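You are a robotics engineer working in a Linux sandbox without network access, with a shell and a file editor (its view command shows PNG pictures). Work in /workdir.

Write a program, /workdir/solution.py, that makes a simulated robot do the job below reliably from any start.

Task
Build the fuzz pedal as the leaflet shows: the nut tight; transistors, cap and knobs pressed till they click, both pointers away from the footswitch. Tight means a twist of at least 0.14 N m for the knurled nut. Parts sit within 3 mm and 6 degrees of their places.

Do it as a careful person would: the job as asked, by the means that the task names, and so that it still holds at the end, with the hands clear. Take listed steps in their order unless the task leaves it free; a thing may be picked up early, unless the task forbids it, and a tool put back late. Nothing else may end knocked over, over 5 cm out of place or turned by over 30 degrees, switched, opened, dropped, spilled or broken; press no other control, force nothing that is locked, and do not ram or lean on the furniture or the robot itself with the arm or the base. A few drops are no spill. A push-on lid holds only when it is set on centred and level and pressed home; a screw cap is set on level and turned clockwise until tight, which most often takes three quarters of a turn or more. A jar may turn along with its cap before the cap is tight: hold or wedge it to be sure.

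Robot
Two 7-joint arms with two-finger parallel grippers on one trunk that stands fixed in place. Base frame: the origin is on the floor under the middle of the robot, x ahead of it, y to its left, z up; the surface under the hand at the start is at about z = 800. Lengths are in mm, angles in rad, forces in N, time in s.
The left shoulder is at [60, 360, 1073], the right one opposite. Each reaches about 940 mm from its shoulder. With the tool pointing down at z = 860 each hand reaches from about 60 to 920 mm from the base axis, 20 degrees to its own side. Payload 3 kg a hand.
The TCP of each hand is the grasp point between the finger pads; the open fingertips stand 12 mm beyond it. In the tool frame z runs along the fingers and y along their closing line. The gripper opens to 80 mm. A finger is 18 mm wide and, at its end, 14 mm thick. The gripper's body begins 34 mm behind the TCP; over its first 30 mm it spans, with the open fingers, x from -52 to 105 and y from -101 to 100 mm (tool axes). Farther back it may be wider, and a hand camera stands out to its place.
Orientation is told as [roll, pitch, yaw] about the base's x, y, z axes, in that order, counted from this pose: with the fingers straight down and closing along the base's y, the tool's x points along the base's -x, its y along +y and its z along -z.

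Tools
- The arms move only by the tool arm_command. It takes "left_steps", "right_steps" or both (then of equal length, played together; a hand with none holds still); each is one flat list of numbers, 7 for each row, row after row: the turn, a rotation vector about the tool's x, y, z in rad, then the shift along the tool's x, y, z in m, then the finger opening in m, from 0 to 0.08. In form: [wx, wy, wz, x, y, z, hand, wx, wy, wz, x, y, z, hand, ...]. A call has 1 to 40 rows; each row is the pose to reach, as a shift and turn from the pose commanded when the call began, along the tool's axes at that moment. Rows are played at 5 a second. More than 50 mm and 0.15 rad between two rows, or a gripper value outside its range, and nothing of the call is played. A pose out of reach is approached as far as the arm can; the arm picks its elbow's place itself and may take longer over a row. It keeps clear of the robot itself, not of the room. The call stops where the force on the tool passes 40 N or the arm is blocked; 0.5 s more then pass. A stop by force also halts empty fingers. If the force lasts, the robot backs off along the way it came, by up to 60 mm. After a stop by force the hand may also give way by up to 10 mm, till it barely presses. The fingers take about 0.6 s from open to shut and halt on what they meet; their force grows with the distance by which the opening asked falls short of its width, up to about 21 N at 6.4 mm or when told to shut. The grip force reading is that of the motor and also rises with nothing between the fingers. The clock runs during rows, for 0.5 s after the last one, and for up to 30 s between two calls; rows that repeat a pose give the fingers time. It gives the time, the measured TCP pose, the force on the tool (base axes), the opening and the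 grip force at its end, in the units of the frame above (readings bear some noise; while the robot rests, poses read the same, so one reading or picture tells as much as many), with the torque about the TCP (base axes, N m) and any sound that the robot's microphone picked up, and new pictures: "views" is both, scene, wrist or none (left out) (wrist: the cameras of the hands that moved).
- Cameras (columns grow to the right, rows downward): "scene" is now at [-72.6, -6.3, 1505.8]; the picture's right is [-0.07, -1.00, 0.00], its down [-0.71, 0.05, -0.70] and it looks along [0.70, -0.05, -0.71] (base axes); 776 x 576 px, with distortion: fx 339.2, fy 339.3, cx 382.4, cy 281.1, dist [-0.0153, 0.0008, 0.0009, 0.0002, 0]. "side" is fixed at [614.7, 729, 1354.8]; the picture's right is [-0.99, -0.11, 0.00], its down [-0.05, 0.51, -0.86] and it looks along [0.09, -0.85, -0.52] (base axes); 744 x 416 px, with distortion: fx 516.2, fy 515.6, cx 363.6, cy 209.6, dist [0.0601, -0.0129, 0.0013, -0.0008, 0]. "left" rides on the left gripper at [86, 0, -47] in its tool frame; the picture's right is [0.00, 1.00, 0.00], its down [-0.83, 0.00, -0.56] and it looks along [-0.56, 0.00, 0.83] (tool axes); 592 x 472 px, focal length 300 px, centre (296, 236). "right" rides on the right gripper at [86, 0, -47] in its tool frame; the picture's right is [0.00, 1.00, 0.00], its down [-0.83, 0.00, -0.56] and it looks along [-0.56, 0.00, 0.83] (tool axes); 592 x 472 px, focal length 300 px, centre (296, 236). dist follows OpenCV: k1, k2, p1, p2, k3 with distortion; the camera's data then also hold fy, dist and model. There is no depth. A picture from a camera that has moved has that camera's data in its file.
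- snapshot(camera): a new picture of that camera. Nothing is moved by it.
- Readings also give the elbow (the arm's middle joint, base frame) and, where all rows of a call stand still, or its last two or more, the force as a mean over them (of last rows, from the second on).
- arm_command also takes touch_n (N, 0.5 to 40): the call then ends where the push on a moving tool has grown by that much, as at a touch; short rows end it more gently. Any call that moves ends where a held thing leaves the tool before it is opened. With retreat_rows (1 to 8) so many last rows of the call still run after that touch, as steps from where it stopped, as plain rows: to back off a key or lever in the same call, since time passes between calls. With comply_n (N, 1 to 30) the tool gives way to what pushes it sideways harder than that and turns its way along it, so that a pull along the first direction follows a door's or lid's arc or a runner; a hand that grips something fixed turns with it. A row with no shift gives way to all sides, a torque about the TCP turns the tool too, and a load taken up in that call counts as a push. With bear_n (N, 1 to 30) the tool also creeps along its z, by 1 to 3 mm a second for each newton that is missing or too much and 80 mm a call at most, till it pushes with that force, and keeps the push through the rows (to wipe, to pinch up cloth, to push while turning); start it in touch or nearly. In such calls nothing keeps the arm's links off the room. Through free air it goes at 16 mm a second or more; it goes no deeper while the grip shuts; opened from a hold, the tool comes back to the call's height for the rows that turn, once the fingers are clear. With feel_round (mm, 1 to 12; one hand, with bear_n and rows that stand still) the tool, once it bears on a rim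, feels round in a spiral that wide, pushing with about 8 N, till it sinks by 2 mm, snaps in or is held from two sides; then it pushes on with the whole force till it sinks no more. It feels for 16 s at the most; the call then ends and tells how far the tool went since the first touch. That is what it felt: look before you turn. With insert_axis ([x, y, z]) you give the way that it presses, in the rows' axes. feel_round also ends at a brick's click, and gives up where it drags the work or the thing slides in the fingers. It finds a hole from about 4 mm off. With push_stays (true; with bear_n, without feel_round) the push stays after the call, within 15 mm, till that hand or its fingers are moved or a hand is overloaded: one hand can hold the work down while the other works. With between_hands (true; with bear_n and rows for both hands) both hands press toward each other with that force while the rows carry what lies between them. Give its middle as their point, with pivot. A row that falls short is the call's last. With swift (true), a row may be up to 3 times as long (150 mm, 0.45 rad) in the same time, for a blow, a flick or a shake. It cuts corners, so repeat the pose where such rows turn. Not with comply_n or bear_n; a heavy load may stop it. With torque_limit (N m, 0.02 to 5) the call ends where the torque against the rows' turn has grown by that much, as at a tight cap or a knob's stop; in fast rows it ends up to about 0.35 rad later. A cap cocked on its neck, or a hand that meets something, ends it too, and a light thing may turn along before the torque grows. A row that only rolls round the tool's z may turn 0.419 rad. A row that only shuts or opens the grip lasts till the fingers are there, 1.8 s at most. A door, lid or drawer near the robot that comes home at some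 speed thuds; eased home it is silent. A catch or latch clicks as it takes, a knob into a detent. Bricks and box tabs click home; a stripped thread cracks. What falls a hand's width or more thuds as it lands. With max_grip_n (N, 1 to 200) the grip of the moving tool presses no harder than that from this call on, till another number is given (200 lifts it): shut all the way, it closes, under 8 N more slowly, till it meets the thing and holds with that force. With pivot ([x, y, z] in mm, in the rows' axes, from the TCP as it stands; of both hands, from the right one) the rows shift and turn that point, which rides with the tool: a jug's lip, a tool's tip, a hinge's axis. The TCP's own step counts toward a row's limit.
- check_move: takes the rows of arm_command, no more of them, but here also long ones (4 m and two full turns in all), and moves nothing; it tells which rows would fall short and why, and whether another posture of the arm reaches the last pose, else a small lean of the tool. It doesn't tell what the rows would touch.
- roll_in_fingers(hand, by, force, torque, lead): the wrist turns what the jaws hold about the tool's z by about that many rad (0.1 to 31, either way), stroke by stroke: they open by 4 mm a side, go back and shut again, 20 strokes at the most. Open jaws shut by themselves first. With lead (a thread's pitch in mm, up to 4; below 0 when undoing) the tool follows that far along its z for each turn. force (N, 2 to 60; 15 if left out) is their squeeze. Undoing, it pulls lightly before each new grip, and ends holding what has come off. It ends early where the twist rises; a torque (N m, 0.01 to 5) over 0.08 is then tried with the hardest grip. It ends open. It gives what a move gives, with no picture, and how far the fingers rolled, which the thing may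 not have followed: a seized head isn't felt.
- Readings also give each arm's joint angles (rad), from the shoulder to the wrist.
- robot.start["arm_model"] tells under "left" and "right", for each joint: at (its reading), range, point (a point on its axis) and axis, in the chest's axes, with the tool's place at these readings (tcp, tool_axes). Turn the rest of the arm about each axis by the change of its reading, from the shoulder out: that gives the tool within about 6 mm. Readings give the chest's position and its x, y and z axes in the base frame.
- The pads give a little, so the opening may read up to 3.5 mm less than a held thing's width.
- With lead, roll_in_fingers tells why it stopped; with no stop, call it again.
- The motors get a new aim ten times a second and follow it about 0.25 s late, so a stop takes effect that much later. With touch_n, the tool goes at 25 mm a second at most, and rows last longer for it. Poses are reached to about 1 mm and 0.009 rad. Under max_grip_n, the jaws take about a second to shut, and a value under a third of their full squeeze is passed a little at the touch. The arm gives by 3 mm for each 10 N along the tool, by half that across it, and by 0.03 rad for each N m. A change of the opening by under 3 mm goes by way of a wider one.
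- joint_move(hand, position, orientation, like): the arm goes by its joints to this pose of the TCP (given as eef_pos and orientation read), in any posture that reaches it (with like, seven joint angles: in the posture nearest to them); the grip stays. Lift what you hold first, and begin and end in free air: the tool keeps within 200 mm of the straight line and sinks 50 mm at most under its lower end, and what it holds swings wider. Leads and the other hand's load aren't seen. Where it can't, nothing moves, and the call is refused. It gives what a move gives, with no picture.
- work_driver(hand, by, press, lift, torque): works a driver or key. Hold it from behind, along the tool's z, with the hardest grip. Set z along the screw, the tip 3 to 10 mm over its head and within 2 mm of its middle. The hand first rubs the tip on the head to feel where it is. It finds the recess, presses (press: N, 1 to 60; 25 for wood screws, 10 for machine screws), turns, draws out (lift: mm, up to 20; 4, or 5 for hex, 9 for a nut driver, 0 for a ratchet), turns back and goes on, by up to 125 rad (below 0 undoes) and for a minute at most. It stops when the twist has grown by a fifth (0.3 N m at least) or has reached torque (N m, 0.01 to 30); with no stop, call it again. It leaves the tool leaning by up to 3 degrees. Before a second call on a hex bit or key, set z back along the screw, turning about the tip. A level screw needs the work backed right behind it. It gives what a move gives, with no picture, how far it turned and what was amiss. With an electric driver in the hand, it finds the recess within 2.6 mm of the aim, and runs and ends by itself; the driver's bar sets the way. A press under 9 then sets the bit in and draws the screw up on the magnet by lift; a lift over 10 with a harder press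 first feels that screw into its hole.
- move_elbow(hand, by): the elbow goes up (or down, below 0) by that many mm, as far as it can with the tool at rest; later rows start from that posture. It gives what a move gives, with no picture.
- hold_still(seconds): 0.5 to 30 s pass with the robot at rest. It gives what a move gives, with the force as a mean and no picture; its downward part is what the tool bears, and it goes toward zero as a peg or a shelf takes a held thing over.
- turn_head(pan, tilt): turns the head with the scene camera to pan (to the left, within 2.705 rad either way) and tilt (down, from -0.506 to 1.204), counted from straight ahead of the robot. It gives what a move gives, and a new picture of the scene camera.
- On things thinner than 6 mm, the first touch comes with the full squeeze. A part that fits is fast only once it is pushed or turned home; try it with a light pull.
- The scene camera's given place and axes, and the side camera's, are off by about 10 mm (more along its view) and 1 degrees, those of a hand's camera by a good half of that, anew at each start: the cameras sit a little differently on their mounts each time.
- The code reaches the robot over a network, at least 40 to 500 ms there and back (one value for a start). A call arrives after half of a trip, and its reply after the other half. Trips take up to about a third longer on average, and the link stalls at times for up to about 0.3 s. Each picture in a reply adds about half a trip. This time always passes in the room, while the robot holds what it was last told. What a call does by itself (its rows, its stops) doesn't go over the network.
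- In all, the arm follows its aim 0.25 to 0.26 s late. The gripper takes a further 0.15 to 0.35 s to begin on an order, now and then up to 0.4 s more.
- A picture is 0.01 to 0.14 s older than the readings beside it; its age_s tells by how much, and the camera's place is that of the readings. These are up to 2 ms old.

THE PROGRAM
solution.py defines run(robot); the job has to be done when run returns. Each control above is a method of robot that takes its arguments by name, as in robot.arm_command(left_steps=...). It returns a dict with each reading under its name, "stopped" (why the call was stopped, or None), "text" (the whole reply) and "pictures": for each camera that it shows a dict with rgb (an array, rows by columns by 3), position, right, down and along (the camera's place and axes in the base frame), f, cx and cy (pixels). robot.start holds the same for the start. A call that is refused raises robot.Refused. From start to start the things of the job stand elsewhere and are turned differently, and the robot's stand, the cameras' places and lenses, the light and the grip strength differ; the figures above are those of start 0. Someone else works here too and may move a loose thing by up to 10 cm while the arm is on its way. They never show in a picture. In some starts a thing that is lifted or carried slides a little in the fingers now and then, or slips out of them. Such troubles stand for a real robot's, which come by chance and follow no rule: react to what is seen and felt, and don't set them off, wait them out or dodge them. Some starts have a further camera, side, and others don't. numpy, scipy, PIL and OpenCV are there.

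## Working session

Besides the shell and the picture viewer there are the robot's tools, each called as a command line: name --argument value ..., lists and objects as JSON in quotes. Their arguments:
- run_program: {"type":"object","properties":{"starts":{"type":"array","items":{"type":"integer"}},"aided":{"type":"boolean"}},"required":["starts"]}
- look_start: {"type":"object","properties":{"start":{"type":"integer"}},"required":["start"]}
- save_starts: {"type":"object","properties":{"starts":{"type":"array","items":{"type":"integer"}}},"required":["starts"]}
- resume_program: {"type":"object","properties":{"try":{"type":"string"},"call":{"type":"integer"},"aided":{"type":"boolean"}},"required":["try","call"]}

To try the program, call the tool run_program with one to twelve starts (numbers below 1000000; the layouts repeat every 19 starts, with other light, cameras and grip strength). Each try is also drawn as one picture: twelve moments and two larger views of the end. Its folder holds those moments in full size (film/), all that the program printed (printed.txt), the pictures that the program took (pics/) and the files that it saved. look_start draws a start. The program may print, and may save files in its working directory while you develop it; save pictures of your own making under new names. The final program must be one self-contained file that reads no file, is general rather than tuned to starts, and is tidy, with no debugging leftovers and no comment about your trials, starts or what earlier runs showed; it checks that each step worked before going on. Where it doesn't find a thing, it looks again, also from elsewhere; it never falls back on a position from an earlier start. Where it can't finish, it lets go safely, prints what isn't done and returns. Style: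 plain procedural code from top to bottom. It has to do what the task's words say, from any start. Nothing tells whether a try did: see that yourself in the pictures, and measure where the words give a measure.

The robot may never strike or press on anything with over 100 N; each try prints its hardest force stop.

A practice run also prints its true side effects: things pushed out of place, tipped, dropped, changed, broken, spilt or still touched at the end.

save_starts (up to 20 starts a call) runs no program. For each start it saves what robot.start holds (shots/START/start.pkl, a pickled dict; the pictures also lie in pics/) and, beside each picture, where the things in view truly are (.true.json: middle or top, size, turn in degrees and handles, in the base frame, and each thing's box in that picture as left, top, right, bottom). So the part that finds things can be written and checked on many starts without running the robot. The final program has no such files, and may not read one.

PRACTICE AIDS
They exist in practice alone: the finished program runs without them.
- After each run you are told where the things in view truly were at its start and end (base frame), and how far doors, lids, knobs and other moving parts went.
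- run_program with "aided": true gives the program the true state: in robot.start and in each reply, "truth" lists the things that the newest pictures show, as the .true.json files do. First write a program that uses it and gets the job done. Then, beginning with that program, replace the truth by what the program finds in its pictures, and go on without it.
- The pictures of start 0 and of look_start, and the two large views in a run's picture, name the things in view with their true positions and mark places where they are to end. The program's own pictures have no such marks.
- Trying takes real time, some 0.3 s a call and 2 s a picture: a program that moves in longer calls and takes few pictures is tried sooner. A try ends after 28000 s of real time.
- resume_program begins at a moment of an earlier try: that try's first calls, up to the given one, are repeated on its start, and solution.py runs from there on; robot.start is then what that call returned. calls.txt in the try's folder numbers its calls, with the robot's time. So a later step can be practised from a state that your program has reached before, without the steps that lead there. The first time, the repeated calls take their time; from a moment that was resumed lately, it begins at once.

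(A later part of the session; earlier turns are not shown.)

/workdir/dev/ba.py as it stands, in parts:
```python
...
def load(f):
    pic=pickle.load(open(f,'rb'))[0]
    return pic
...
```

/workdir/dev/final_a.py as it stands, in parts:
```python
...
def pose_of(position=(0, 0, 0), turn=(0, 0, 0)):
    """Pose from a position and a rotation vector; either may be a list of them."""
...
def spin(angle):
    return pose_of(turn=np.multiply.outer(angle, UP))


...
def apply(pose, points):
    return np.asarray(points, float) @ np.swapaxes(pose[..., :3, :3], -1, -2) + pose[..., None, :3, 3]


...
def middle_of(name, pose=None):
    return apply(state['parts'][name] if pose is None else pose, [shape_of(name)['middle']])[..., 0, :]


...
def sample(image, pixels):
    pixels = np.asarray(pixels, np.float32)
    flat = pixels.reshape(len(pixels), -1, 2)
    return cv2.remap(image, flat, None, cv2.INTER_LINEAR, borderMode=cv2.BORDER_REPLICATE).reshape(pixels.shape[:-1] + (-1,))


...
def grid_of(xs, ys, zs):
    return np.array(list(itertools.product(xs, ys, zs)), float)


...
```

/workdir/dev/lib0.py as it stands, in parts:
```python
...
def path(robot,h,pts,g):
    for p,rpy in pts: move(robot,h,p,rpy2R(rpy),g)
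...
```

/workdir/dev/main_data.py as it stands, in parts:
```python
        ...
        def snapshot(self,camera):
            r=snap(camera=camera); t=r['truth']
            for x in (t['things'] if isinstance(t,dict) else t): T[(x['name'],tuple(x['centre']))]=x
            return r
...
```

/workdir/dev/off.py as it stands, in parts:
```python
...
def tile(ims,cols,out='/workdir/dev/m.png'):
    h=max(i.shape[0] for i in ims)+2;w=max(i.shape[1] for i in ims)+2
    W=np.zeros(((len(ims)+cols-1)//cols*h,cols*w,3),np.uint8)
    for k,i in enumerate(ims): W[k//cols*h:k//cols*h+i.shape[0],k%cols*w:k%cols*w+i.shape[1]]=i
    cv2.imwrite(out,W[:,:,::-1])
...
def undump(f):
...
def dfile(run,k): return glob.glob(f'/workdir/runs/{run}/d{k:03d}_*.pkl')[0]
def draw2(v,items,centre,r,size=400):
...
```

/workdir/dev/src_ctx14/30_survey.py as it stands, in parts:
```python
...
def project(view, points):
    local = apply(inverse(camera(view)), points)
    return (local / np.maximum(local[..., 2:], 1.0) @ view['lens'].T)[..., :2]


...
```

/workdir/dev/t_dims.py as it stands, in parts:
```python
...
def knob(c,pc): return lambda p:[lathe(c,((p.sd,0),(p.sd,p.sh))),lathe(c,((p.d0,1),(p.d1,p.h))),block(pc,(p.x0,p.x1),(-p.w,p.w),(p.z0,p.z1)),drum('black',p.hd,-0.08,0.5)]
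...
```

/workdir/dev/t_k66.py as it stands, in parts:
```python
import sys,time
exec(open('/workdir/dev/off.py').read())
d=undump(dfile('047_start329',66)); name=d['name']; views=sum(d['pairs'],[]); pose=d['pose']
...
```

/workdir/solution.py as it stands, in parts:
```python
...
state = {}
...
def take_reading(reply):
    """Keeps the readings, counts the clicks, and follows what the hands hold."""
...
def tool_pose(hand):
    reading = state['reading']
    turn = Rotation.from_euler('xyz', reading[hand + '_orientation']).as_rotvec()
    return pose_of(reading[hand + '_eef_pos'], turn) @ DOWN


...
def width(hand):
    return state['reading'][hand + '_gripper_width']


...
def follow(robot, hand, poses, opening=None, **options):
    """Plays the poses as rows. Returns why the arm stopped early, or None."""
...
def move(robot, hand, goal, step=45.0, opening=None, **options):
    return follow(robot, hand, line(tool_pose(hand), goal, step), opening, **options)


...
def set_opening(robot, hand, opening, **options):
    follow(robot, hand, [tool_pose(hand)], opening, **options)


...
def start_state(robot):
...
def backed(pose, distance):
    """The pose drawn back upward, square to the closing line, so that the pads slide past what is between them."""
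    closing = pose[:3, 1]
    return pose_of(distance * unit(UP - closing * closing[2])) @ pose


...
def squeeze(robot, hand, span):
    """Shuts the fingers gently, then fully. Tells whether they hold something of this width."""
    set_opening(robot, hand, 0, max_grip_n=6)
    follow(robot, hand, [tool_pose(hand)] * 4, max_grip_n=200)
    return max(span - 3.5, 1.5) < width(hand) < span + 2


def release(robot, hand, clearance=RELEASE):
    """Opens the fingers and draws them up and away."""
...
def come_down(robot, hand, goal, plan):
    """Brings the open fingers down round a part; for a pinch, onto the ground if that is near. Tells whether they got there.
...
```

```bash
cd /workdir && cat > /tmp/p.py <<'E'
import glob,json,numpy as np,cv2,re
d='runs/048_start382/pics/'
fs=sorted(glob.glob(d+'*_right.json'),key=lambda f:int(f[len(d):].split('_')[0]))
P=np.array([945,-175,805.]); ims=[]
for f in fs:
    j=json.load(open(f)); r=P-j['position']; z=r@j['along']
    u,v=j['cx']+j['f']*(r@j['right'])/z,j['cy']+j['f']*(r@j['down'])/z
    k=int(f[len(d):].split('_')[0])
    if z>0 and 10<u<582 and 10<v<462 and np.linalg.norm(r)<260 and 230<k<420:
        im=cv2.imread(f[:-4]+'png'); s=200/(2*50*j['f']/z)
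        im=cv2.warpAffine(im,np.array([[-s,0,100+s*u],[0,-s,100+s*v]]),(200,200),flags=cv2.INTER_CUBIC)
        cv2.putText(im,f'{k} {np.linalg.norm(r):.0f}',(2,14),0,0.5,(255,255,255)); ims.append(im)
ims=ims[:28]; ims+= [ims[0]*0]*(-len(ims)%7)
cv2.imwrite('dev/m.png',np.vstack([np.hstack(ims[i:i+7]) for i in range(0,len(ims),7)]))
E
python3 /tmp/p.py; sed -n '225,330p' runs/048_start382/calls.txt | awk '{printf "%s:%s%s ", $1,$2,substr($4,1,1)}'
```

```text
225:394.1a 226:394.2s 227:395.3a 228:395.5s 229:400.0a 230:400.1s 231:401.4a 232:401.5s 233:411.3a 234:412.3a 235:413.6a 236:413.7s 237:415.0a 238:415.1s 239:416.4a 240:422.9a 241:423.0s 242:424.1a 243:424.2s 244:435.1a 245:436.3a 246:436.5s 247:438.0a 248:439.2a 249:440.4a 250:441.7a 251:442.6a 252:443.6a 253:444.4a 254:447.4a 255:449.6a 256:451.2a 257:452.6a 258:454.6a 259:456.3a 260:457.6a 261:459.0a 262:461.0a 263:461.1s 264:462.4a 265:462.6s 266:471.3a 267:472.8a 268:472.9s 269:474.2a 270:474.3s 271:477.1a 272:477.3s 273:478.7a 274:478.8s 275:482.0a 276:482.3s 277:483.6a 278:483.8s 279:487.9a 280:488.0s 281:489.2a 282:489.3s 283:494.0a 284:494.2s 285:495.3a 286:495.5s 287:505.3a 288:505.4s 289:506.7a 290:506.8s 291:515.6a 292:517.0a 293:518.2m 294:518.4s 295:519.7a 296:519.8s 297:522.5a 298:522.7s 299:524.1a 300:524.2s 301:527.5a 302:527.7s 303:529.0a 304:529.1s 305:532.9a 306:533.0s 307:534.1a 308:534.3s 309:539.0a 310:539.1s 311:540.3a 312:540.4s 313:549.2a 314:549.4s 315:550.7a 316:550.8s 317:559.6a 318:561.0a 319:562.1m 320:562.2s 321:563.5a 322:563.6s 323:575.2a 324:575.3s 325:576.7a 326:576.8s 327:578.4a 328:578.5s 329:579.8a 330:580.0s 
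```

View /workdir/dev/m.png

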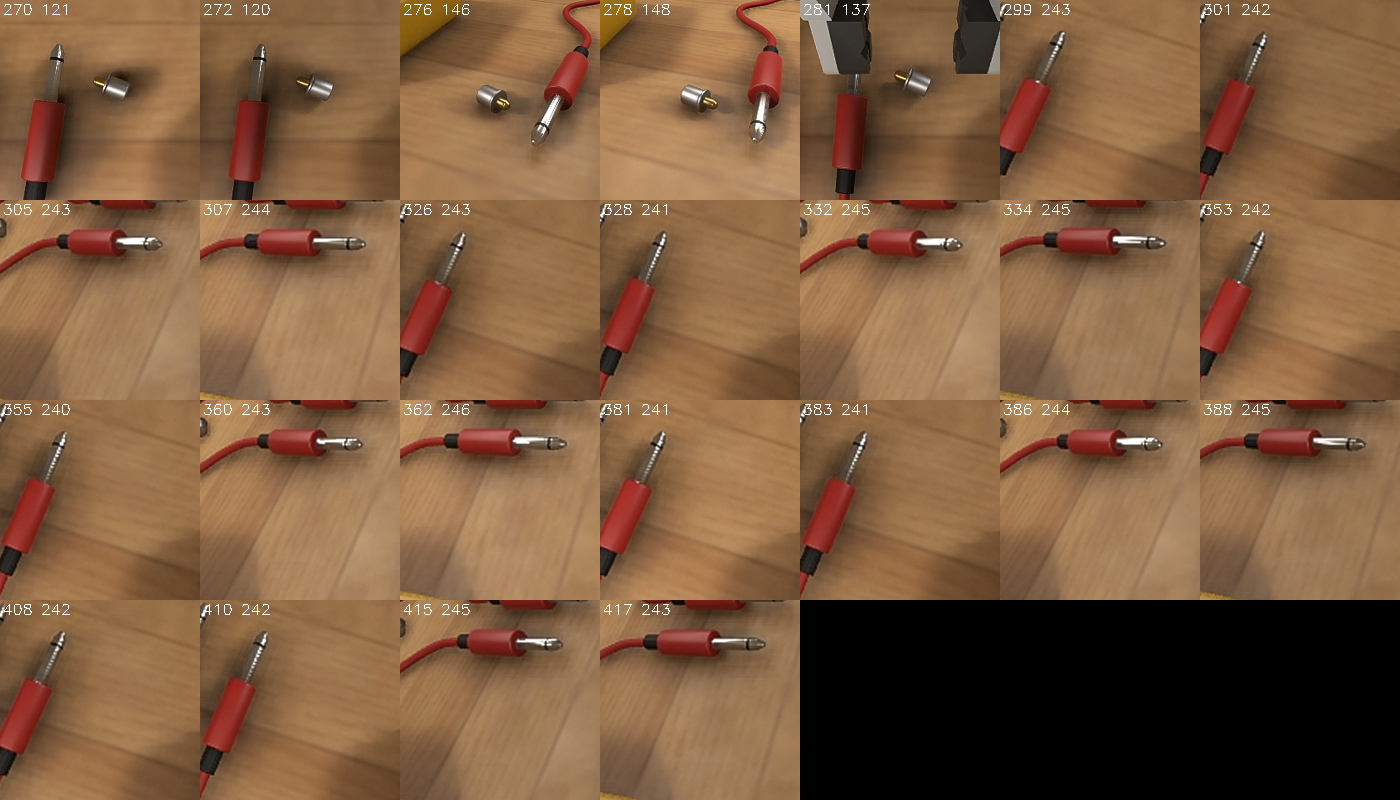

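```bash
cd /workdir && cat > dev/pinch_main.py <<'E'


def where(robot):
    r = robot.snapshot(camera='right')
    t = r.get('truth'); t = t['things'] if isinstance(t, dict) else t
    return [(x.get('centre'), x.get('yaw'), x.get('tilt')) for x in t if 'transistor' in x['name'] and x['centre'][0] > 850]


def run(robot):
    start_state(robot)
    hand = 'right'
    take_reading(robot.hold_still(seconds=0.5))
    state['opening'][hand] = width(hand)
    print(width(hand), where(robot))
    goal = backed(tool_pose(hand), -32)
    print(goal.round(2).tolist())
    print(come_down(robot, hand, goal, dict(opening=width(hand), span=15, pinch=True)), width(hand), where(robot))
    set_opening(robot, hand, 0, max_grip_n=FORCE)
    print('gentle', width(hand), where(robot))
    for _ in range(2):
        follow(robot, hand, [tool_pose(hand)] * 4); print(width(hand), state['reading'][hand + '_grip_force'])
    print(move(robot, hand, backed(tool_pose(hand), 40), 7), width(hand), where(robot))
    take_reading(robot.hold_still(seconds=10)); print(width(hand), where(robot))
    for _ in range(3):
        print(follow(robot, hand, [tool_pose(hand)] * 6, max_grip_n=200), 'full', width(hand), state['reading'][hand + '_grip_force'])
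    print(where(robot))
E
cat dev/dbg.py | head -30; (cat src/[0-8]*.py; echo 'log=print'; echo 'def dump(*a,**k): pass'; echo "def why(): return str(state['reading'].get('stopped'))[:30]"; echo FORCE=4; cat dev/pinch_main.py) > solution.py
```

```text
import pickle, time, os
KIND={'pedal base':'base','fuzz circuit board':'board','pedal cover':'cover','nine volt battery':'battery','germanium transistor':'transistor','knurled nut':'nut','footswitch cap':'cap','pointer knob':'knob'}
_T0=time.time(); _N=[0]
def log(*a):
    a=[(x[:18]+('TOUCH' if 'force on the tool changed' in x else 'TORQUE' if 'torque grew' in x else x[18:90]) if isinstance(x,str) and x.startswith('stopped') else x) for x in a]
    with open('log.txt','a') as f, np.printoptions(suppress=True,precision=2,legacy='1.25'): print(int(state['reading']['time_s']),*a,file=f)
def dump(kind,**k):
    _N[0]+=1
    def slim(x):
        if isinstance(x,list): return [slim(y) for y in x]
        if isinstance(x,dict) and 'rgb' in x: return {**{a:b for a,b in x.items() if a not in('rgb','layer','features')},'jpg':cv2.imencode('.jpg',x['rgb'][:,:,::-1],[1,97])[1]}
        return x
    st={a:b for a,b in state.items() if a not in('heights','random','reading','clutter','doubts','solid','support')}
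    st['clutter']=np.uint16(state['clutter'][::2,::2]*10); st['reading']={a:b for a,b in state['reading'].items() if a!='pictures'}
    import gzip
    with gzip.open(f"d{_N[0]:03d}_{kind}_{k.get('name','').replace(' ','')}.pkl",'wb',1) as f: pickle.dump({'state':st,**{a:slim(b) for a,b in k.items()}},f)
    log('   dump',_N[0],kind,'real',int(time.time()-_T0))
def truth(name):
    t=state['reading'].get('truth')
    if not t: return ''
    t=[x for x in (t['things'] if isinstance(t,dict) else t) if KIND.get(x['name'],'#') in name]
    if not t: return 'TRUE unseen'
    c=middle_of(name) if name in state['parts'] else np.zeros(3); x=min(t,key=lambda x:np.linalg.norm(c-x['centre']))
    return f"TRUE {x['centre']} y{x['yaw']} t{x['tilt']}"
def restore(robot,f):
    import gzip
    d=pickle.load(gzip.open(f,'rb')); state.clear(); state.update(d['state']); state['clutter']=np.kron(state['clutter']/10,np.ones((2,2))).astype(np.float32)
    state['doubts']=[]; state['random']=np.random.default_rng(0); take_reading(robot.start); update_heights(); return d
```

resume_program --try "048_start382" --call 246 --aided true

```text
start 382: the program ran to its end; ended at 474 s after 24 calls; force stops 0; side effects: fuzz can0 is still touched; picture: runs/049_start382/film.png
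truly, at the start (base frame, mm): fuzz circuit board middle [809.0, -150.0, 840.0], turned -90.0 degrees; nine volt battery middle [680.0, -166.0, 820.0], turned -108.0 degrees; pedal cover middle [718.0, 158.0, 829.0], turned -16.0 degrees; germanium transistor middle [942.0, -172.0, 805.0], turned -20.0 degrees; germanium transistor middle [717.0, -107.0, 820.0], turned 179.0 degrees; knurled nut middle [890.0, -56.0, 805.0], turned 175.0 degrees; footswitch cap middle [644.0, -272.0, 806.0], turned 57.0 degrees; pointer knob middle [642.0, -5.0, 808.0], turned -126.0 degrees; pointer knob middle [807.0, 234.0, 808.0], turned 87.0 degrees; pedal base middle [765.0, -50.0, 846.0], turned -90.0 degrees; pedal work board middle [765.0, -50.0, 810.0], turned -90.0 degrees; fuzz pedal leaflet middle [765.0, -535.0, 933.0], turned -90.0 degrees; jack plug middle [918.0, -310.0, 807.0], turned -90.0 degrees; jack plug middle [918.0, -350.0, 807.0], turned -90.0 degrees; jack plug middle [949.0, -239.0, 807.0], turned -97.0 degrees
truly, at the end (base frame, mm): fuzz circuit board middle [798.0, -50.0, 846.0], turned -90.0 degrees; nine volt battery middle [680.0, -166.0, 820.0], turned -108.0 degrees; pedal cover middle [718.0, 158.0, 829.0], turned -16.0 degrees; germanium transistor middle [945.0, -173.0, 846.0], turned -25.0 degrees; germanium transistor middle [782.0, -36.0, 843.0], turned 116.0 degrees; knurled nut middle [769.0, 38.0, 817.0], turned -169.0 degrees; footswitch cap middle [644.0, -272.0, 806.0], turned 57.0 degrees; pointer knob middle [642.0, -5.0, 808.0], turned -126.0 degrees; pointer knob middle [807.0, 234.0, 808.0], turned 87.0 degrees; jack plug middle [954.0, -206.0, 807.0], turned -95.0 degrees; jack plug middle [949.0, -239.0, 807.0], turned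 -97.0 degrees; cable tester in socket middle [972.0, -80.0, 841.0], turned to 0.0 degrees (shut 0.0, open 30.0); cable tester test button middle [962.0, -30.0, 842.0], slid to -0.0 (shut 0.0, open 3.0); jack plug middle [918.0, -310.0, 807.0], turned -90.0 degrees; patch cable middle [1062.0, -234.0, 804.0]; cable tester middle [980.0, -30.0, 820.0], turned -90.0 degrees
truly, parts that move: cable tester out socket turns from 0 (shut) to 30 (open) degrees: 0 at the start, 0 to 0 on the way, 0 at the end; cable tester test button slides from 0 (shut) to 3 (open) mm: -0 at the start, -0 to -0 on the way, -0 at the end; cable tester in socket turns from 0 (shut) to 30 (open) degrees: 0 at the start, 0 to 0 on the way, 0 at the end
28.9 [([942.0, -172.0, 805.0], -20.0, 94)]
[[0.75, 0.0, 0.67, 937.7], [0.0, -1.0, 0.0, -172.2], [0.67, -0.0, -0.75, 816.3], [0.0, 0.0, 0.0, 1.0]]
  down stopped in row 2 (right hand): [0.7, 0.0, 1.1] 7.55
  down None [0.4, -0.1, 0.5] 1.16
  GROUND None [1.1, 0.2, 0.4] [-0.3  0.1 -1.1] 799.9
True 21.9 [([942.0, -172.0, 805.0], -20.0, 94)]
gentle 16.8 [([945.0, -172.0, 807.0], -25.0, 94)]
17.1 4.8
17.1 5.3
None 17.1 [([945.0, -173.0, 846.0], -25.0, 94)]
17.1 [([945.0, -173.0, 846.0], -25.0, 94)]
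None full 16.1 38.3
None full 16.1 38.5
None full 16.1 37.7
[([945.0, -173.0, 846.0], -25.0, 94)]
```

```bash
cd /workdir && python3 - <<'E'
s=open('dev/pinch_main.py').read()
a=s.index("    set_opening(robot, hand, 0, max_grip_n=FORCE)")
s=s[:a]+'''    set_opening(robot, hand, 0, max_grip_n=6)
    print('gentle', width(hand))
    follow(robot, hand, [tool_pose(hand)] * 4, max_grip_n=200)
    print('full', width(hand), state['reading'][hand + '_grip_force'], where(robot))
    print(move(robot, hand, backed(tool_pose(hand), 40), 7), width(hand))
'''
open('dev/pinch_main2.py','w').write(s)
E
(cat src/[0-8]*.py; echo 'log=print'; echo 'def dump(*a,**k): pass'; echo "def why(): return str(state['reading'].get('stopped'))[:30]"; cat dev/pinch_main2.py) > solution.py
```

```text
(no output)
```

resume_program --try "048_start382" --call 246 --aided true

```text
start 382: the program ran to its end; ended at 456 s after 16 calls; force stops 0; side effects: fuzz can0 is still touched; picture: runs/050_start382/film.png
truly, at the start (base frame, mm): fuzz circuit board middle [809.0, -150.0, 840.0], turned -90.0 degrees; nine volt battery middle [680.0, -166.0, 820.0], turned -108.0 degrees; pedal cover middle [718.0, 158.0, 829.0], turned -16.0 degrees; germanium transistor middle [942.0, -172.0, 805.0], turned -20.0 degrees; germanium transistor middle [717.0, -107.0, 820.0], turned 179.0 degrees; knurled nut middle [890.0, -56.0, 805.0], turned 175.0 degrees; footswitch cap middle [644.0, -272.0, 806.0], turned 57.0 degrees; pointer knob middle [642.0, -5.0, 808.0], turned -126.0 degrees; pointer knob middle [807.0, 234.0, 808.0], turned 87.0 degrees; pedal base middle [765.0, -50.0, 846.0], turned -90.0 degrees; pedal work board middle [765.0, -50.0, 810.0], turned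 -90.0 degrees; fuzz pedal leaflet middle [765.0, -535.0, 933.0], turned -90.0 degrees; jack plug middle [918.0, -310.0, 807.0], turned -90.0 degrees; jack plug middle [918.0, -350.0, 807.0], turned -90.0 degrees; jack plug middle [949.0, -239.0, 807.0], turned -97.0 degrees
truly, at the end (base frame, mm): fuzz circuit board middle [798.0, -50.0, 846.0], turned -90.0 degrees; nine volt battery middle [680.0, -166.0, 820.0], turned -108.0 degrees; pedal cover middle [718.0, 158.0, 829.0], turned -16.0 degrees; germanium transistor middle [942.0, -174.0, 846.0], turned -25.0 degrees; germanium transistor middle [782.0, -36.0, 843.0], turned 116.0 degrees; knurled nut middle [769.0, 38.0, 817.0], turned -169.0 degrees; footswitch cap middle [644.0, -272.0, 806.0], turned 57.0 degrees; pointer knob middle [642.0, -5.0, 808.0], turned -126.0 degrees; pointer knob middle [807.0, 234.0, 808.0], turned 87.0 degrees; jack plug middle [954.0, -206.0, 807.0], turned -95.0 degrees; jack plug middle [949.0, -239.0, 807.0], turned -97.0 degrees; cable tester in socket middle [972.0, -80.0, 841.0], turned to 0.0 degrees (shut 0.0, open 30.0); jack plug middle [918.0, -310.0, 807.0], turned -90.0 degrees; cable tester test button middle [962.0, -30.0, 842.0], slid to -0.0 (shut 0.0, open 3.0); patch cable middle [1062.0, -234.0, 804.0]; cable tester middle [980.0, -30.0, 820.0], turned -90.0 degrees
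truly, parts that move: cable tester in socket turns from 0 (shut) to 30 (open) degrees: 0 at the start, 0 to 0 on the way, 0 at the end; cable tester test button slides from 0 (shut) to 3 (open) mm: -0 at the start, -0 to -0 on the way, -0 at the end
28.8 [([942.0, -172.0, 805.0], -20.0, 94)]
[[0.75, 0.0, 0.67, 937.8], [0.0, -1.0, 0.0, -172.2], [0.67, -0.0, -0.75, 816.2], [0.0, 0.0, 0.0, 1.0]]
  down stopped in row 2 (right hand): [0.4, 0.2, 1.3] 7.52
  down None [-0.1, 0.0, 0.1] 1.32
  GROUND stopped in row 5 (right hand): [1.0, -0.2, 1.0] [ 0.8  0.6 -1. ] 799.8
True 21.7 [([942.0, -172.0, 805.0], -20.0, 94)]
gentle 17.3
full 16.1 36.3 [([943.0, -173.0, 807.0], -25.0, 92)]
None 16.1
```

```bash
cd /workdir && cp dev/final_a.py solution.py && cmp solution.py runs/048_start380/solution.py && echo same; grep -n "#" solution.py | grep -v "# -----" | cut -c1-170
```

```text
same
731:# Against the mat: log brightness and its spread, the two ends of a range of (log r/g, log b/g), and its width.
1085:# In the leaflet's order: what each part sits on, its pose there, how much higher it rests before it is
1086:# pressed or screwed home, and the height above that from which it has to be well centred.
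1313:# Side, lean, shift across and along the pads, clearance, two slips of alignment, turn on the seat.
```

run_program --starts '[392,393,394,395,396,397,398]'

```text
start 392: the program ran to its end; ended at 1252 s after 658 calls; force stops 0; side effects: none; picture: runs/051_start392/film.png
truly, at the start (base frame, mm): fuzz circuit board middle [759.0, -150.0, 840.0], turned -90.0 degrees; nine volt battery middle [589.0, -162.0, 813.0], turned -107.0 degrees; pedal cover middle [715.0, 55.0, 829.0], turned -90.0 degrees; germanium transistor middle [846.0, 34.0, 808.0], turned 65.0 degrees; germanium transistor middle [847.0, -268.0, 808.0], turned -2.0 degrees; knurled nut middle [844.0, -106.0, 805.0], turned 109.0 degrees; footswitch cap middle [598.0, -277.0, 806.0], turned 31.0 degrees; pointer knob middle [597.0, 137.0, 808.0], turned -28.0 degrees; pointer knob middle [603.0, -15.0, 808.0], turned -40.0 degrees; fuzz pedal leaflet middle [715.0, -535.0, 933.0], turned -90.0 degrees; pedal base middle [715.0, -50.0, 846.0], turned -90.0 degrees; pedal work board middle [715.0, -50.0, 810.0], turned -90.0 degrees; jack plug middle [868.0, -310.0, 807.0], turned -90.0 degrees; jack plug middle [868.0, -350.0, 807.0], turned -90.0 degrees; jack plug middle [868.0, -215.0, 807.0], turned -90.0 degrees; jack plug middle [868.0, -175.0, 807.0], turned -90.0 degrees
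truly, at the end (base frame, mm): fuzz circuit board middle [746.0, -46.0, 846.0], turned -89.0 degrees; nine volt battery middle [686.0, -47.0, 828.0], turned -89.0 degrees; pedal cover middle [713.0, -46.0, 837.0], turned -89.0 degrees; germanium transistor middle [730.0, -33.0, 837.0], turned 88.0 degrees; knurled nut middle [654.0, -48.0, 859.0], turned 159.0 degrees; footswitch cap middle [654.0, -48.0, 878.0], turned 133.0 degrees; pointer knob middle [767.0, -31.0, 864.0], turned -90.0 degrees; pointer knob middle [768.0, -60.0, 864.0], turned -107.0 degrees
truly, parts that move: cable tester out socket turns from 0 (shut) to 30 (open) degrees: 0 at the start, 0 to 0 on the way, 0 at the end; cable tester test button slides from 0 (shut) to 3 (open) mm: -0 at the start, -0 to -0 on the way, -0 at the end; cable tester in socket turns from 0 (shut) to 30 (open) degrees: 0 at the start, 0 to 0 on the way, 0 at the end
The pedal is built.
These have clicked home but look askew: blue knob.

start 393: the program ran to its end; ended at 1271 s after 718 calls; force stops 0; side effects: none; picture: runs/051_start393/film.png
truly, at the start (base frame, mm): fuzz circuit board middle [710.0, -100.0, 840.0], turned -90.0 degrees; nine volt battery middle [592.0, -235.0, 820.0], turned -31.0 degrees; pedal cover middle [737.0, 248.0, 829.0], turned 0.0 degrees; germanium transistor middle [617.0, 100.0, 820.0], turned -170.0 degrees; germanium transistor middle [773.0, -185.0, 808.0], turned -82.0 degrees; knurled nut middle [543.0, 37.0, 805.0], turned 116.0 degrees; footswitch cap middle [654.0, -162.0, 818.0], turned 45.0 degrees; pointer knob middle [777.0, 48.0, 814.0], turned -49.0 degrees; pointer knob middle [580.0, 197.0, 820.0], turned -118.0 degrees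; fuzz pedal leaflet middle [665.0, -485.0, 933.0], turned -90.0 degrees; jack plug middle [818.0, -300.0, 807.0], turned -90.0 degrees; jack plug middle [818.0, -260.0, 807.0], turned -90.0 degrees; pedal base middle [665.0, 0.0, 846.0], turned -90.0 degrees; pedal work board middle [665.0, 0.0, 810.0], turned -90.0 degrees; jack plug middle [818.0, -165.0, 807.0], turned -90.0 degrees; jack plug middle [818.0, -125.0, 807.0], turned -90.0 degrees
truly, at the end (base frame, mm): fuzz circuit board middle [699.0, 5.0, 846.0], turned -87.0 degrees; nine volt battery middle [637.0, 1.0, 828.0], turned -86.0 degrees; pedal cover middle [667.0, 3.0, 837.0], turned -86.0 degrees; germanium transistor middle [682.0, 18.0, 837.0], turned 141.0 degrees; germanium transistor middle [684.0, -10.0, 837.0], turned 146.0 degrees; knurled nut middle [606.0, -1.0, 859.0], turned -7.0 degrees; footswitch cap middle [606.0, -1.0, 878.0], turned -52.0 degrees; pointer knob middle [719.0, 21.0, 864.0], turned -86.0 degrees; pointer knob middle [721.0, -8.0, 864.0], turned -88.0 degrees; fuzz pedal leaflet middle [665.0, -485.0, 933.0], turned -90.0 degrees
truly, parts that move: cable tester out socket turns from 0 (shut) to 30 (open) degrees: 0 at the start, 0 to 0 on the way, 0 at the end; cable tester test button slides from 0 (shut) to 3 (open) mm: -0 at the start, -0 to -0 on the way, -0 at the end; cable tester in socket turns from 0 (shut) to 30 (open) degrees: 0 at the start, 0 to 0 on the way, 0 at the end
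The pedal is built.

start 394: the program ran to its end; ended at 1433 s after 793 calls; force stops 0; side effects: none; picture: runs/051_start394/film.png
truly, at the start (base frame, mm): fuzz circuit board middle [760.0, -50.0, 840.0], turned -90.0 degrees; nine volt battery middle [896.0, -50.0, 808.0], turned 81.0 degrees; pedal cover middle [715.0, 155.0, 829.0], turned -90.0 degrees; germanium transistor middle [877.0, -175.0, 806.0], turned 135.0 degrees; germanium transistor middle [591.0, 112.0, 808.0], turned -84.0 degrees; knurled nut middle [763.0, 255.0, 817.0], turned 46.0 degrees; footswitch cap middle [601.0, -116.0, 806.0], turned -40.0 degrees; pointer knob middle [721.0, 333.0, 808.0], turned -56.0 degrees; pointer knob middle [592.0, -29.0, 810.0], turned -72.0 degrees; fuzz pedal leaflet middle [715.0, -435.0, 933.0], turned -90.0 degrees; pedal base middle [715.0, 50.0, 846.0], turned -90.0 degrees; pedal work board middle [715.0, 50.0, 810.0], turned -90.0 degrees; jack plug middle [868.0, -210.0, 807.0], turned -90.0 degrees; jack plug middle [868.0, -250.0, 807.0], turned -90.0 degrees
truly, at the end (base frame, mm): fuzz circuit board middle [747.0, 48.0, 846.0], turned -91.0 degrees; nine volt battery middle [686.0, 49.0, 828.0], turned -91.0 degrees; pedal cover middle [715.0, 49.0, 837.0], turned -91.0 degrees; germanium transistor middle [731.0, 35.0, 838.0], turned 156.0 degrees; knurled nut middle [655.0, 49.0, 859.0], turned 108.0 degrees; footswitch cap middle [655.0, 50.0, 880.0], turned -71.0 degrees; pointer knob middle [768.0, 63.0, 864.0], turned -90.0 degrees; pointer knob middle [768.0, 34.0, 864.0], turned -91.0 degrees; fuzz pedal leaflet middle [707.0, -450.0, 933.0], turned -89.0 degrees
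truly, parts that move: cable tester test button slides from 0 (shut) to 3 (open) mm: -0 at the start, -0 to -0 on the way, -0 at the end; cable tester out socket turns from 0 (shut) to 30 (open) degrees: 0 at the start, 0 to 0 on the way, 0 at the end; cable tester in socket turns from 0 (shut) to 30 (open) degrees: 0 at the start, 0 to 0 on the way, 0 at the end
The pedal is built.

start 395: the program ran to its end; ended at 1784 s after 1038 calls; force stops 0; side effects: none; picture: runs/051_start395/film.png
truly, at the start (base frame, mm): fuzz circuit board middle [759.0, -50.0, 840.0], turned -90.0 degrees; nine volt battery middle [919.0, -82.0, 816.0], turned 68.0 degrees; pedal cover middle [814.0, 205.0, 829.0], turned -7.0 degrees; germanium transistor middle [682.0, -181.0, 820.0], turned 168.0 degrees; germanium transistor middle [730.0, -182.0, 820.0], turned 125.0 degrees; knurled nut middle [706.0, 234.0, 817.0], turned -171.0 degrees; footswitch cap middle [605.0, 48.0, 812.0], turned 122.0 degrees; pointer knob middle [720.0, 281.0, 820.0], turned -1.0 degrees; pointer knob middle [830.0, 14.0, 810.0], turned 99.0 degrees; fuzz pedal leaflet middle [715.0, -435.0, 933.0], turned -90.0 degrees; pedal base middle [715.0, 50.0, 846.0], turned -90.0 degrees; pedal work board middle [715.0, 50.0, 810.0], turned -90.0 degrees; soldering iron middle [965.0, 370.0, 848.0], turned -90.0 degrees
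truly, at the end (base frame, mm): fuzz circuit board middle [748.0, 47.0, 846.0], turned -91.0 degrees; nine volt battery middle [686.0, 50.0, 828.0], turned -91.0 degrees; pedal cover middle [716.0, 48.0, 837.0], turned -91.0 degrees; germanium transistor middle [732.0, 34.0, 838.0], turned 156.0 degrees; germanium transistor middle [733.0, 62.0, 838.0], turned 132.0 degrees; knurled nut middle [655.0, 49.0, 859.0], turned -123.0 degrees; footswitch cap middle [655.0, 49.0, 878.0], turned -147.0 degrees; pointer knob middle [770.0, 61.0, 864.0], turned -90.0 degrees; pointer knob middle [769.0, 32.0, 864.0], turned -91.0 degrees
truly, parts that move: cable tester test button slides from 0 (shut) to 3 (open) mm: -0 at the start, -0 to -0 on the way, -0 at the end; cable tester out socket turns from 0 (shut) to 30 (open) degrees: 0 at the start, 0 to 0 on the way, 0 at the end; cable tester in socket turns from 0 (shut) to 30 (open) degrees: 0 at the start, 0 to 0 on the way, 0 at the end
The pedal is built.

start 396: the program ran to its end; ended at 1609 s after 807 calls; force stops 0; side effects: none; picture: runs/051_start396/film.png
truly, at the start (base frame, mm): fuzz circuit board middle [760.0, -150.0, 840.0], turned -90.0 degrees; nine volt battery middle [657.0, -284.0, 820.0], turned 136.0 degrees; pedal cover middle [755.0, 59.0, 829.0], turned 93.0 degrees; germanium transistor middle [825.0, -271.0, 808.0], turned -30.0 degrees; germanium transistor middle [762.0, 6.0, 820.0], turned -50.0 degrees; knurled nut middle [798.0, 266.0, 805.0], turned -144.0 degrees; footswitch cap middle [593.0, -11.0, 806.0], turned 90.0 degrees; pointer knob middle [645.0, 184.0, 820.0], turned 37.0 degrees; pointer knob middle [780.0, 132.0, 820.0], turned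 120.0 degrees; pedal base middle [715.0, -50.0, 846.0], turned -90.0 degrees; pedal work board middle [715.0, -50.0, 810.0], turned -90.0 degrees; jack plug middle [868.0, -215.0, 807.0], turned -90.0 degrees; jack plug middle [868.0, -175.0, 807.0], turned -90.0 degrees; fuzz pedal leaflet middle [715.0, -535.0, 933.0], turned -90.0 degrees; jack plug middle [868.0, -310.0, 807.0], turned -90.0 degrees; hook-up wire middle [860.0, 138.0, 802.0], turned -90.0 degrees
truly, at the end (base frame, mm): fuzz circuit board middle [746.0, -48.0, 846.0], turned -90.0 degrees; nine volt battery middle [686.0, -49.0, 828.0], turned -89.0 degrees; pedal cover middle [714.0, -49.0, 837.0], turned -90.0 degrees; germanium transistor middle [731.0, -34.0, 838.0], turned -117.0 degrees; germanium transistor middle [731.0, -62.0, 838.0], turned -90.0 degrees; knurled nut middle [654.0, -49.0, 859.0], turned -94.0 degrees; footswitch cap middle [654.0, -49.0, 878.0], turned 59.0 degrees; pointer knob middle [768.0, -33.0, 864.0], turned -89.0 degrees; pointer knob middle [768.0, -62.0, 864.0], turned -89.0 degrees
truly, parts that move: cable tester out socket turns from 0 (shut) to 30 (open) degrees: 0 at the start, 0 to 0 on the way, 0 at the end; cable tester test button slides from 0 (shut) to 3 (open) mm: -0 at the start, -0 to -0 on the way, -0 at the end; cable tester in socket turns from 0 (shut) to 30 (open) degrees: 0 at the start, 0 to 0 on the way, 0 at the end; soldering station heat knob turns from 0 (shut) to 120 (open) degrees: 0 at the start, 0 to 0 on the way, 0 at the end
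The pedal is built.

start 397: the program ran to its end; ended at 1135 s after 683 calls; force stops 0; side effects: none; picture: runs/051_start397/film.png
truly, at the start (base frame, mm): fuzz circuit board middle [660.0, -150.0, 840.0], turned -90.0 degrees; nine volt battery middle [746.0, -197.0, 808.0], turned -171.0 degrees; pedal cover middle [615.0, 55.0, 829.0], turned -90.0 degrees; germanium transistor middle [679.0, -197.0, 820.0], turned -163.0 degrees; germanium transistor middle [611.0, -250.0, 820.0], turned -26.0 degrees; knurled nut middle [628.0, 254.0, 805.0], turned 144.0 degrees; footswitch cap middle [560.0, -179.0, 818.0], turned -75.0 degrees; pointer knob middle [644.0, 152.0, 820.0], turned -155.0 degrees; pointer knob middle [729.0, 77.0, 808.0], turned 157.0 degrees; pedal base middle [615.0, -50.0, 846.0], turned -90.0 degrees; hook-up wire middle [760.0, 138.0, 802.0], turned -90.0 degrees; fuzz pedal leaflet middle [615.0, -535.0, 933.0], turned -90.0 degrees; pedal work board middle [615.0, -50.0, 810.0], turned -90.0 degrees; cable tester out socket middle [822.0, 20.0, 841.0], turned to 0.0 degrees (shut 0.0, open 30.0); pedal circuit board middle [815.0, 140.0, 810.0], turned -90.0 degrees; cable tester test button middle [812.0, -30.0, 842.0], slid to -0.0 (shut 0.0, open 3.0)
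truly, at the end (base frame, mm): fuzz circuit board middle [648.0, -51.0, 846.0], turned -90.0 degrees; nine volt battery middle [587.0, -51.0, 828.0], turned -90.0 degrees; pedal cover middle [616.0, -51.0, 837.0], turned -89.0 degrees; germanium transistor middle [633.0, -37.0, 837.0], turned -46.0 degrees; germanium transistor middle [633.0, -65.0, 837.0], turned 120.0 degrees; knurled nut middle [555.0, -51.0, 859.0], turned 127.0 degrees; footswitch cap middle [555.0, -51.0, 878.0], turned -127.0 degrees; pointer knob middle [670.0, -37.0, 864.0], turned -90.0 degrees; pointer knob middle [670.0, -66.0, 864.0], turned -90.0 degrees; fuzz pedal leaflet middle [615.0, -535.0, 933.0], turned -90.0 degrees
truly, parts that move: cable tester out socket turns from 0 (shut) to 30 (open) degrees: 0 at the start, 0 to 0 on the way, 0 at the end; cable tester test button slides from 0 (shut) to 3 (open) mm: -0 at the start, -0 to -0 on the way, -0 at the end; cable tester in socket turns from 0 (shut) to 30 (open) degrees: 0 at the start, 0 to 0 on the way, 0 at the end
The pedal is built.

start 398: the program ran to its end; ended at 1666 s after 915 calls; force stops 0; side effects: none; picture: runs/051_start398/film.png
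truly, at the start (base frame, mm): fuzz circuit board middle [810.0, -100.0, 840.0], turned -90.0 degrees; nine volt battery middle [725.0, 110.0, 820.0], turned 75.0 degrees; pedal cover middle [811.0, 149.0, 829.0], turned 178.0 degrees; germanium transistor middle [761.0, -57.0, 820.0], turned -100.0 degrees; germanium transistor middle [769.0, -250.0, 820.0], turned -179.0 degrees; knurled nut middle [897.0, 233.0, 805.0], turned -30.0 degrees; footswitch cap middle [888.0, -3.0, 806.0], turned -105.0 degrees; pointer knob middle [712.0, 190.0, 820.0], turned 55.0 degrees; pointer knob middle [653.0, 54.0, 814.0], turned -178.0 degrees; pedal base middle [765.0, 0.0, 846.0], turned -90.0 degrees; pedal work board middle [765.0, 0.0, 810.0], turned -90.0 degrees
truly, at the end (base frame, mm): fuzz circuit board middle [797.0, 4.0, 846.0], turned -87.0 degrees; nine volt battery middle [737.0, 1.0, 828.0], turned -88.0 degrees; pedal cover middle [765.0, 2.0, 837.0], turned -88.0 degrees; germanium transistor middle [781.0, 17.0, 838.0], turned -168.0 degrees; germanium transistor middle [783.0, -11.0, 838.0], turned 87.0 degrees; knurled nut middle [705.0, 0.0, 859.0], turned -51.0 degrees; footswitch cap middle [705.0, 1.0, 880.0], turned -72.0 degrees; pointer knob middle [818.0, 19.0, 864.0], turned -88.0 degrees; pointer knob middle [820.0, -10.0, 864.0], turned -87.0 degrees
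truly, parts that move: cable tester test button slides from 0 (shut) to 3 (open) mm: -0 at the start, -0 to -0 on the way, -0 at the end; cable tester out socket turns from 0 (shut) to 30 (open) degrees: 0 at the start, 0 to 0 on the way, 0 at the end; cable tester in socket turns from 0 (shut) to 30 (open) degrees: 0 at the start, 0 to 0 on the way, 0 at the end
The pedal is built.
```

```bash
cd /workdir && cat > dev/t_392.py <<'E'
exec(open('/workdir/dev/off.py').read())
np.set_printoptions(suppress=True,precision=2)
d=undump(dfile('047_start335',70)); v0=d['views'][0]; print({k:(v if k in('lens','opening','nearest','hand') else type(v).__name__) for k,v in v0.items()})
def curve(pose,views):
    turns = np.arange(-0.4, 0.4, 0.005)
    strip = grid_of(np.linspace(-3.2, 3.2, 17), np.linspace(-2.2, 2.2, 23), [0])
    points = apply(pose @ pose_of((5.2, 0, 16.8)) @ spin(turns), strip); s=0
    for view in views:
        p = sample(view['rgb'].astype(np.float32), project(view, points)).reshape(len(turns), 17, 23, 3).mean(1)
        s += np.sum(np.diff(p, axis=1) ** 2, (1, 2))
    return ndimage.gaussian_filter1d(s,6)
print(curve(d['pose'],d['views'])[::10].round())
D='runs/051_start392/pics/'
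fs=sorted(glob.glob(D+'*t.json'),key=lambda f:int(f[len(D):].split('_')[0]))[-26:]
ims=[]
for f in fs:
    j=json.load(open(f))
    for P in ([603,-15,815.],[769,-61,890.]):
        r=np.array(P)-j['position']; z=r@j['along']; u,v=j['cx']+j['f']*(r@j['right'])/z,j['cy']+j['f']*(r@j['down'])/z
        if z>0 and 10<u<582 and 10<v<462 and np.linalg.norm(r)<160:
            im=cv2.imread(f[:-4]+'png'); s=260/(2*24*j['f']/z)
            im=cv2.warpAffine(im,np.array([[-s,0,130+s*u],[0,-s,130+s*v]]),(260,260),flags=cv2.INTER_CUBIC)
            cv2.putText(im,f[len(D):-5],(2,14),0,0.5,(255,255,255)); ims.append(im[:,:,::-1])
tile(ims[:9]+[draw2(v0,[('blue knob',d['pose'])],middle_of('blue knob',d['pose']),20,260)],5)
E
OMP_NUM_THREADS=1 python3 dev/t_392.py; grep -n "def photo" -A22 src/30_survey.py; grep -n "def camera" -A4 src/*.py
```

```text
{'hand': 'right', 'lens': array([[300.2,   0. , 295.5],
       [  0. , 300.2, 235.5],
       [  0. ,   0. ,   1. ]]), 'opening': 17.2, 'given': 'ndarray', 'fingers': 'list', 'jpg': 'ndarray', 'rgb': 'ndarray'}
[123. 130. 148. 172. 202. 236. 269. 292. 299. 291. 272. 244. 214. 186.
 164. 149.]
src/30_survey.py:5:def camera(view):
src/30_survey.py-6-    return view['given'] @ state['correction'][view['hand']]
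src/30_survey.py-7-
src/30_survey.py-8-
src/30_survey.py-9-def project(view, points):
```

View /workdir/dev/m.png

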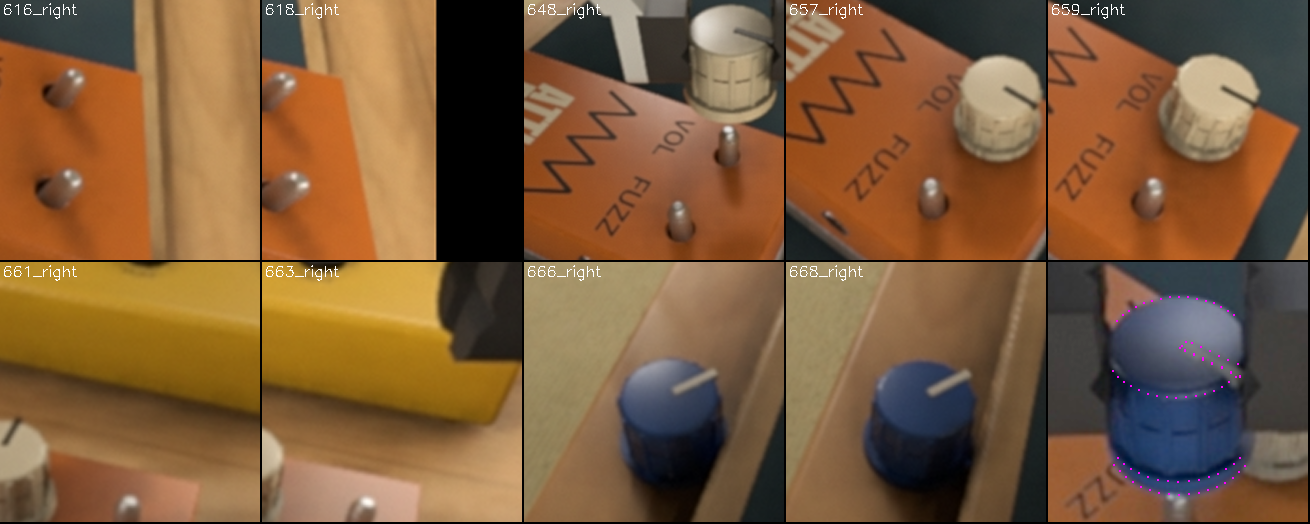

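```bash
cd /workdir && sed -i 's/tile(ims\[:9\]+/tile(ims[9:16]+/' dev/t_392.py && cat >> dev/t_392.py <<'E'
def nums(s): return [float(x) for x in re.findall(r'-?\d+\.?\d*(?:e-?\d+)?',s)]
rows=[]
for dd in sorted(glob.glob('runs/039*')+glob.glob('runs/04[0-7]*')):
    if not os.path.exists(dd+'/log.txt'): continue
    L=open(dd+'/log.txt').read().split('\n')
    for f in glob.glob(dd+'/*held*knob.pkl'):
        k=int(os.path.basename(f)[1:4]); i=next(i for i,l in enumerate(L) if f'dump {k} held' in l)
        fin=next((l for l in L[i:] if ' inspect ' in l and 'knob' in l),None)
        if not fin: continue
        import gzip
        d=pickle.load(gzip.open(f,'rb')); state['correction']=d['state']['correction']; v=d['views'][0]; v['rgb']=cv2.imdecode(v['jpg'],1)[:,:,::-1]
        c=curve(d['pose'],[v]); rows.append((round(float(c.max())),round(float(c.max()/c.min()),1),dd[5:],d['name'][:4],nums(re.findall(r'\[[^\]]*\]',L[i-1])[1])[2],nums(re.findall(r'\[[^\]]*\]',fin)[1])[2]))
rows.sort(); print(len(rows),'median',rows[len(rows)//2][:2])
for i,r in enumerate(rows):
    if i<14 or abs(r[4])>3: print(r)
E
OMP_NUM_THREADS=1 timeout 100 python3 dev/t_392.py | tail -24
```

```text
       [  0. ,   0. ,   1. ]]), 'opening': 17.2, 'given': 'ndarray', 'fingers': 'list', 'jpg': 'ndarray', 'rgb': 'ndarray'}
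[123. 130. 148. 172. 202. 236. 269. 292. 299. 291. 272. 244. 214. 186.
 164. 149.]
131 median (5189, 4.7)
(299, 2.4, '047_start335', 'blue', -6.5, -5.6)
(606, 8.9, '040_start229', 'blue', -1.4, -1.2)
(759, 3.2, '047_start338', 'blue', 0.2, -0.8)
(768, 2.3, '046_start319', 'blue', 0.9, -0.1)
(916, 3.0, '040_start235', 'blue', -0.1, -0.2)
(985, 3.7, '040_start254', 'blue', -1.5, -3.2)
(1013, 8.9, '039_start234', 'blue', 0.9, 0.5)
(1090, 3.0, '043_start310', 'blue', 0.1, -1.9)
(1177, 6.3, '039_start243', 'blue', 0.1, 1.1)
(1325, 5.1, '047_start334', 'crea', -0.8, 2.1)
(1365, 5.7, '040_start229', 'crea', 0.3, 0.3)
(1472, 3.5, '046_start315', 'blue', -0.3, 1.0)
(1582, 4.7, '041_start264', 'blue', -5.7, -1.5)
(1604, 17.7, '047_start333', 'blue', 1.7, -1.7)
(4374, 7.2, '047_start333', 'blue', -5.7, -1.7)
(4690, 7.2, '043_start314', 'blue', -6.0, 1.3)
(7250, 4.3, '046_start319', 'crea', 7.0, 0.1)
(8106, 7.0, '041_start265', 'blue', 5.6, 4.6)
(11095, 6.5, '046_start323', 'blue', -12.0, 0.2)
(12184, 6.9, '039_start242', 'blue', -6.0, -0.3)
```

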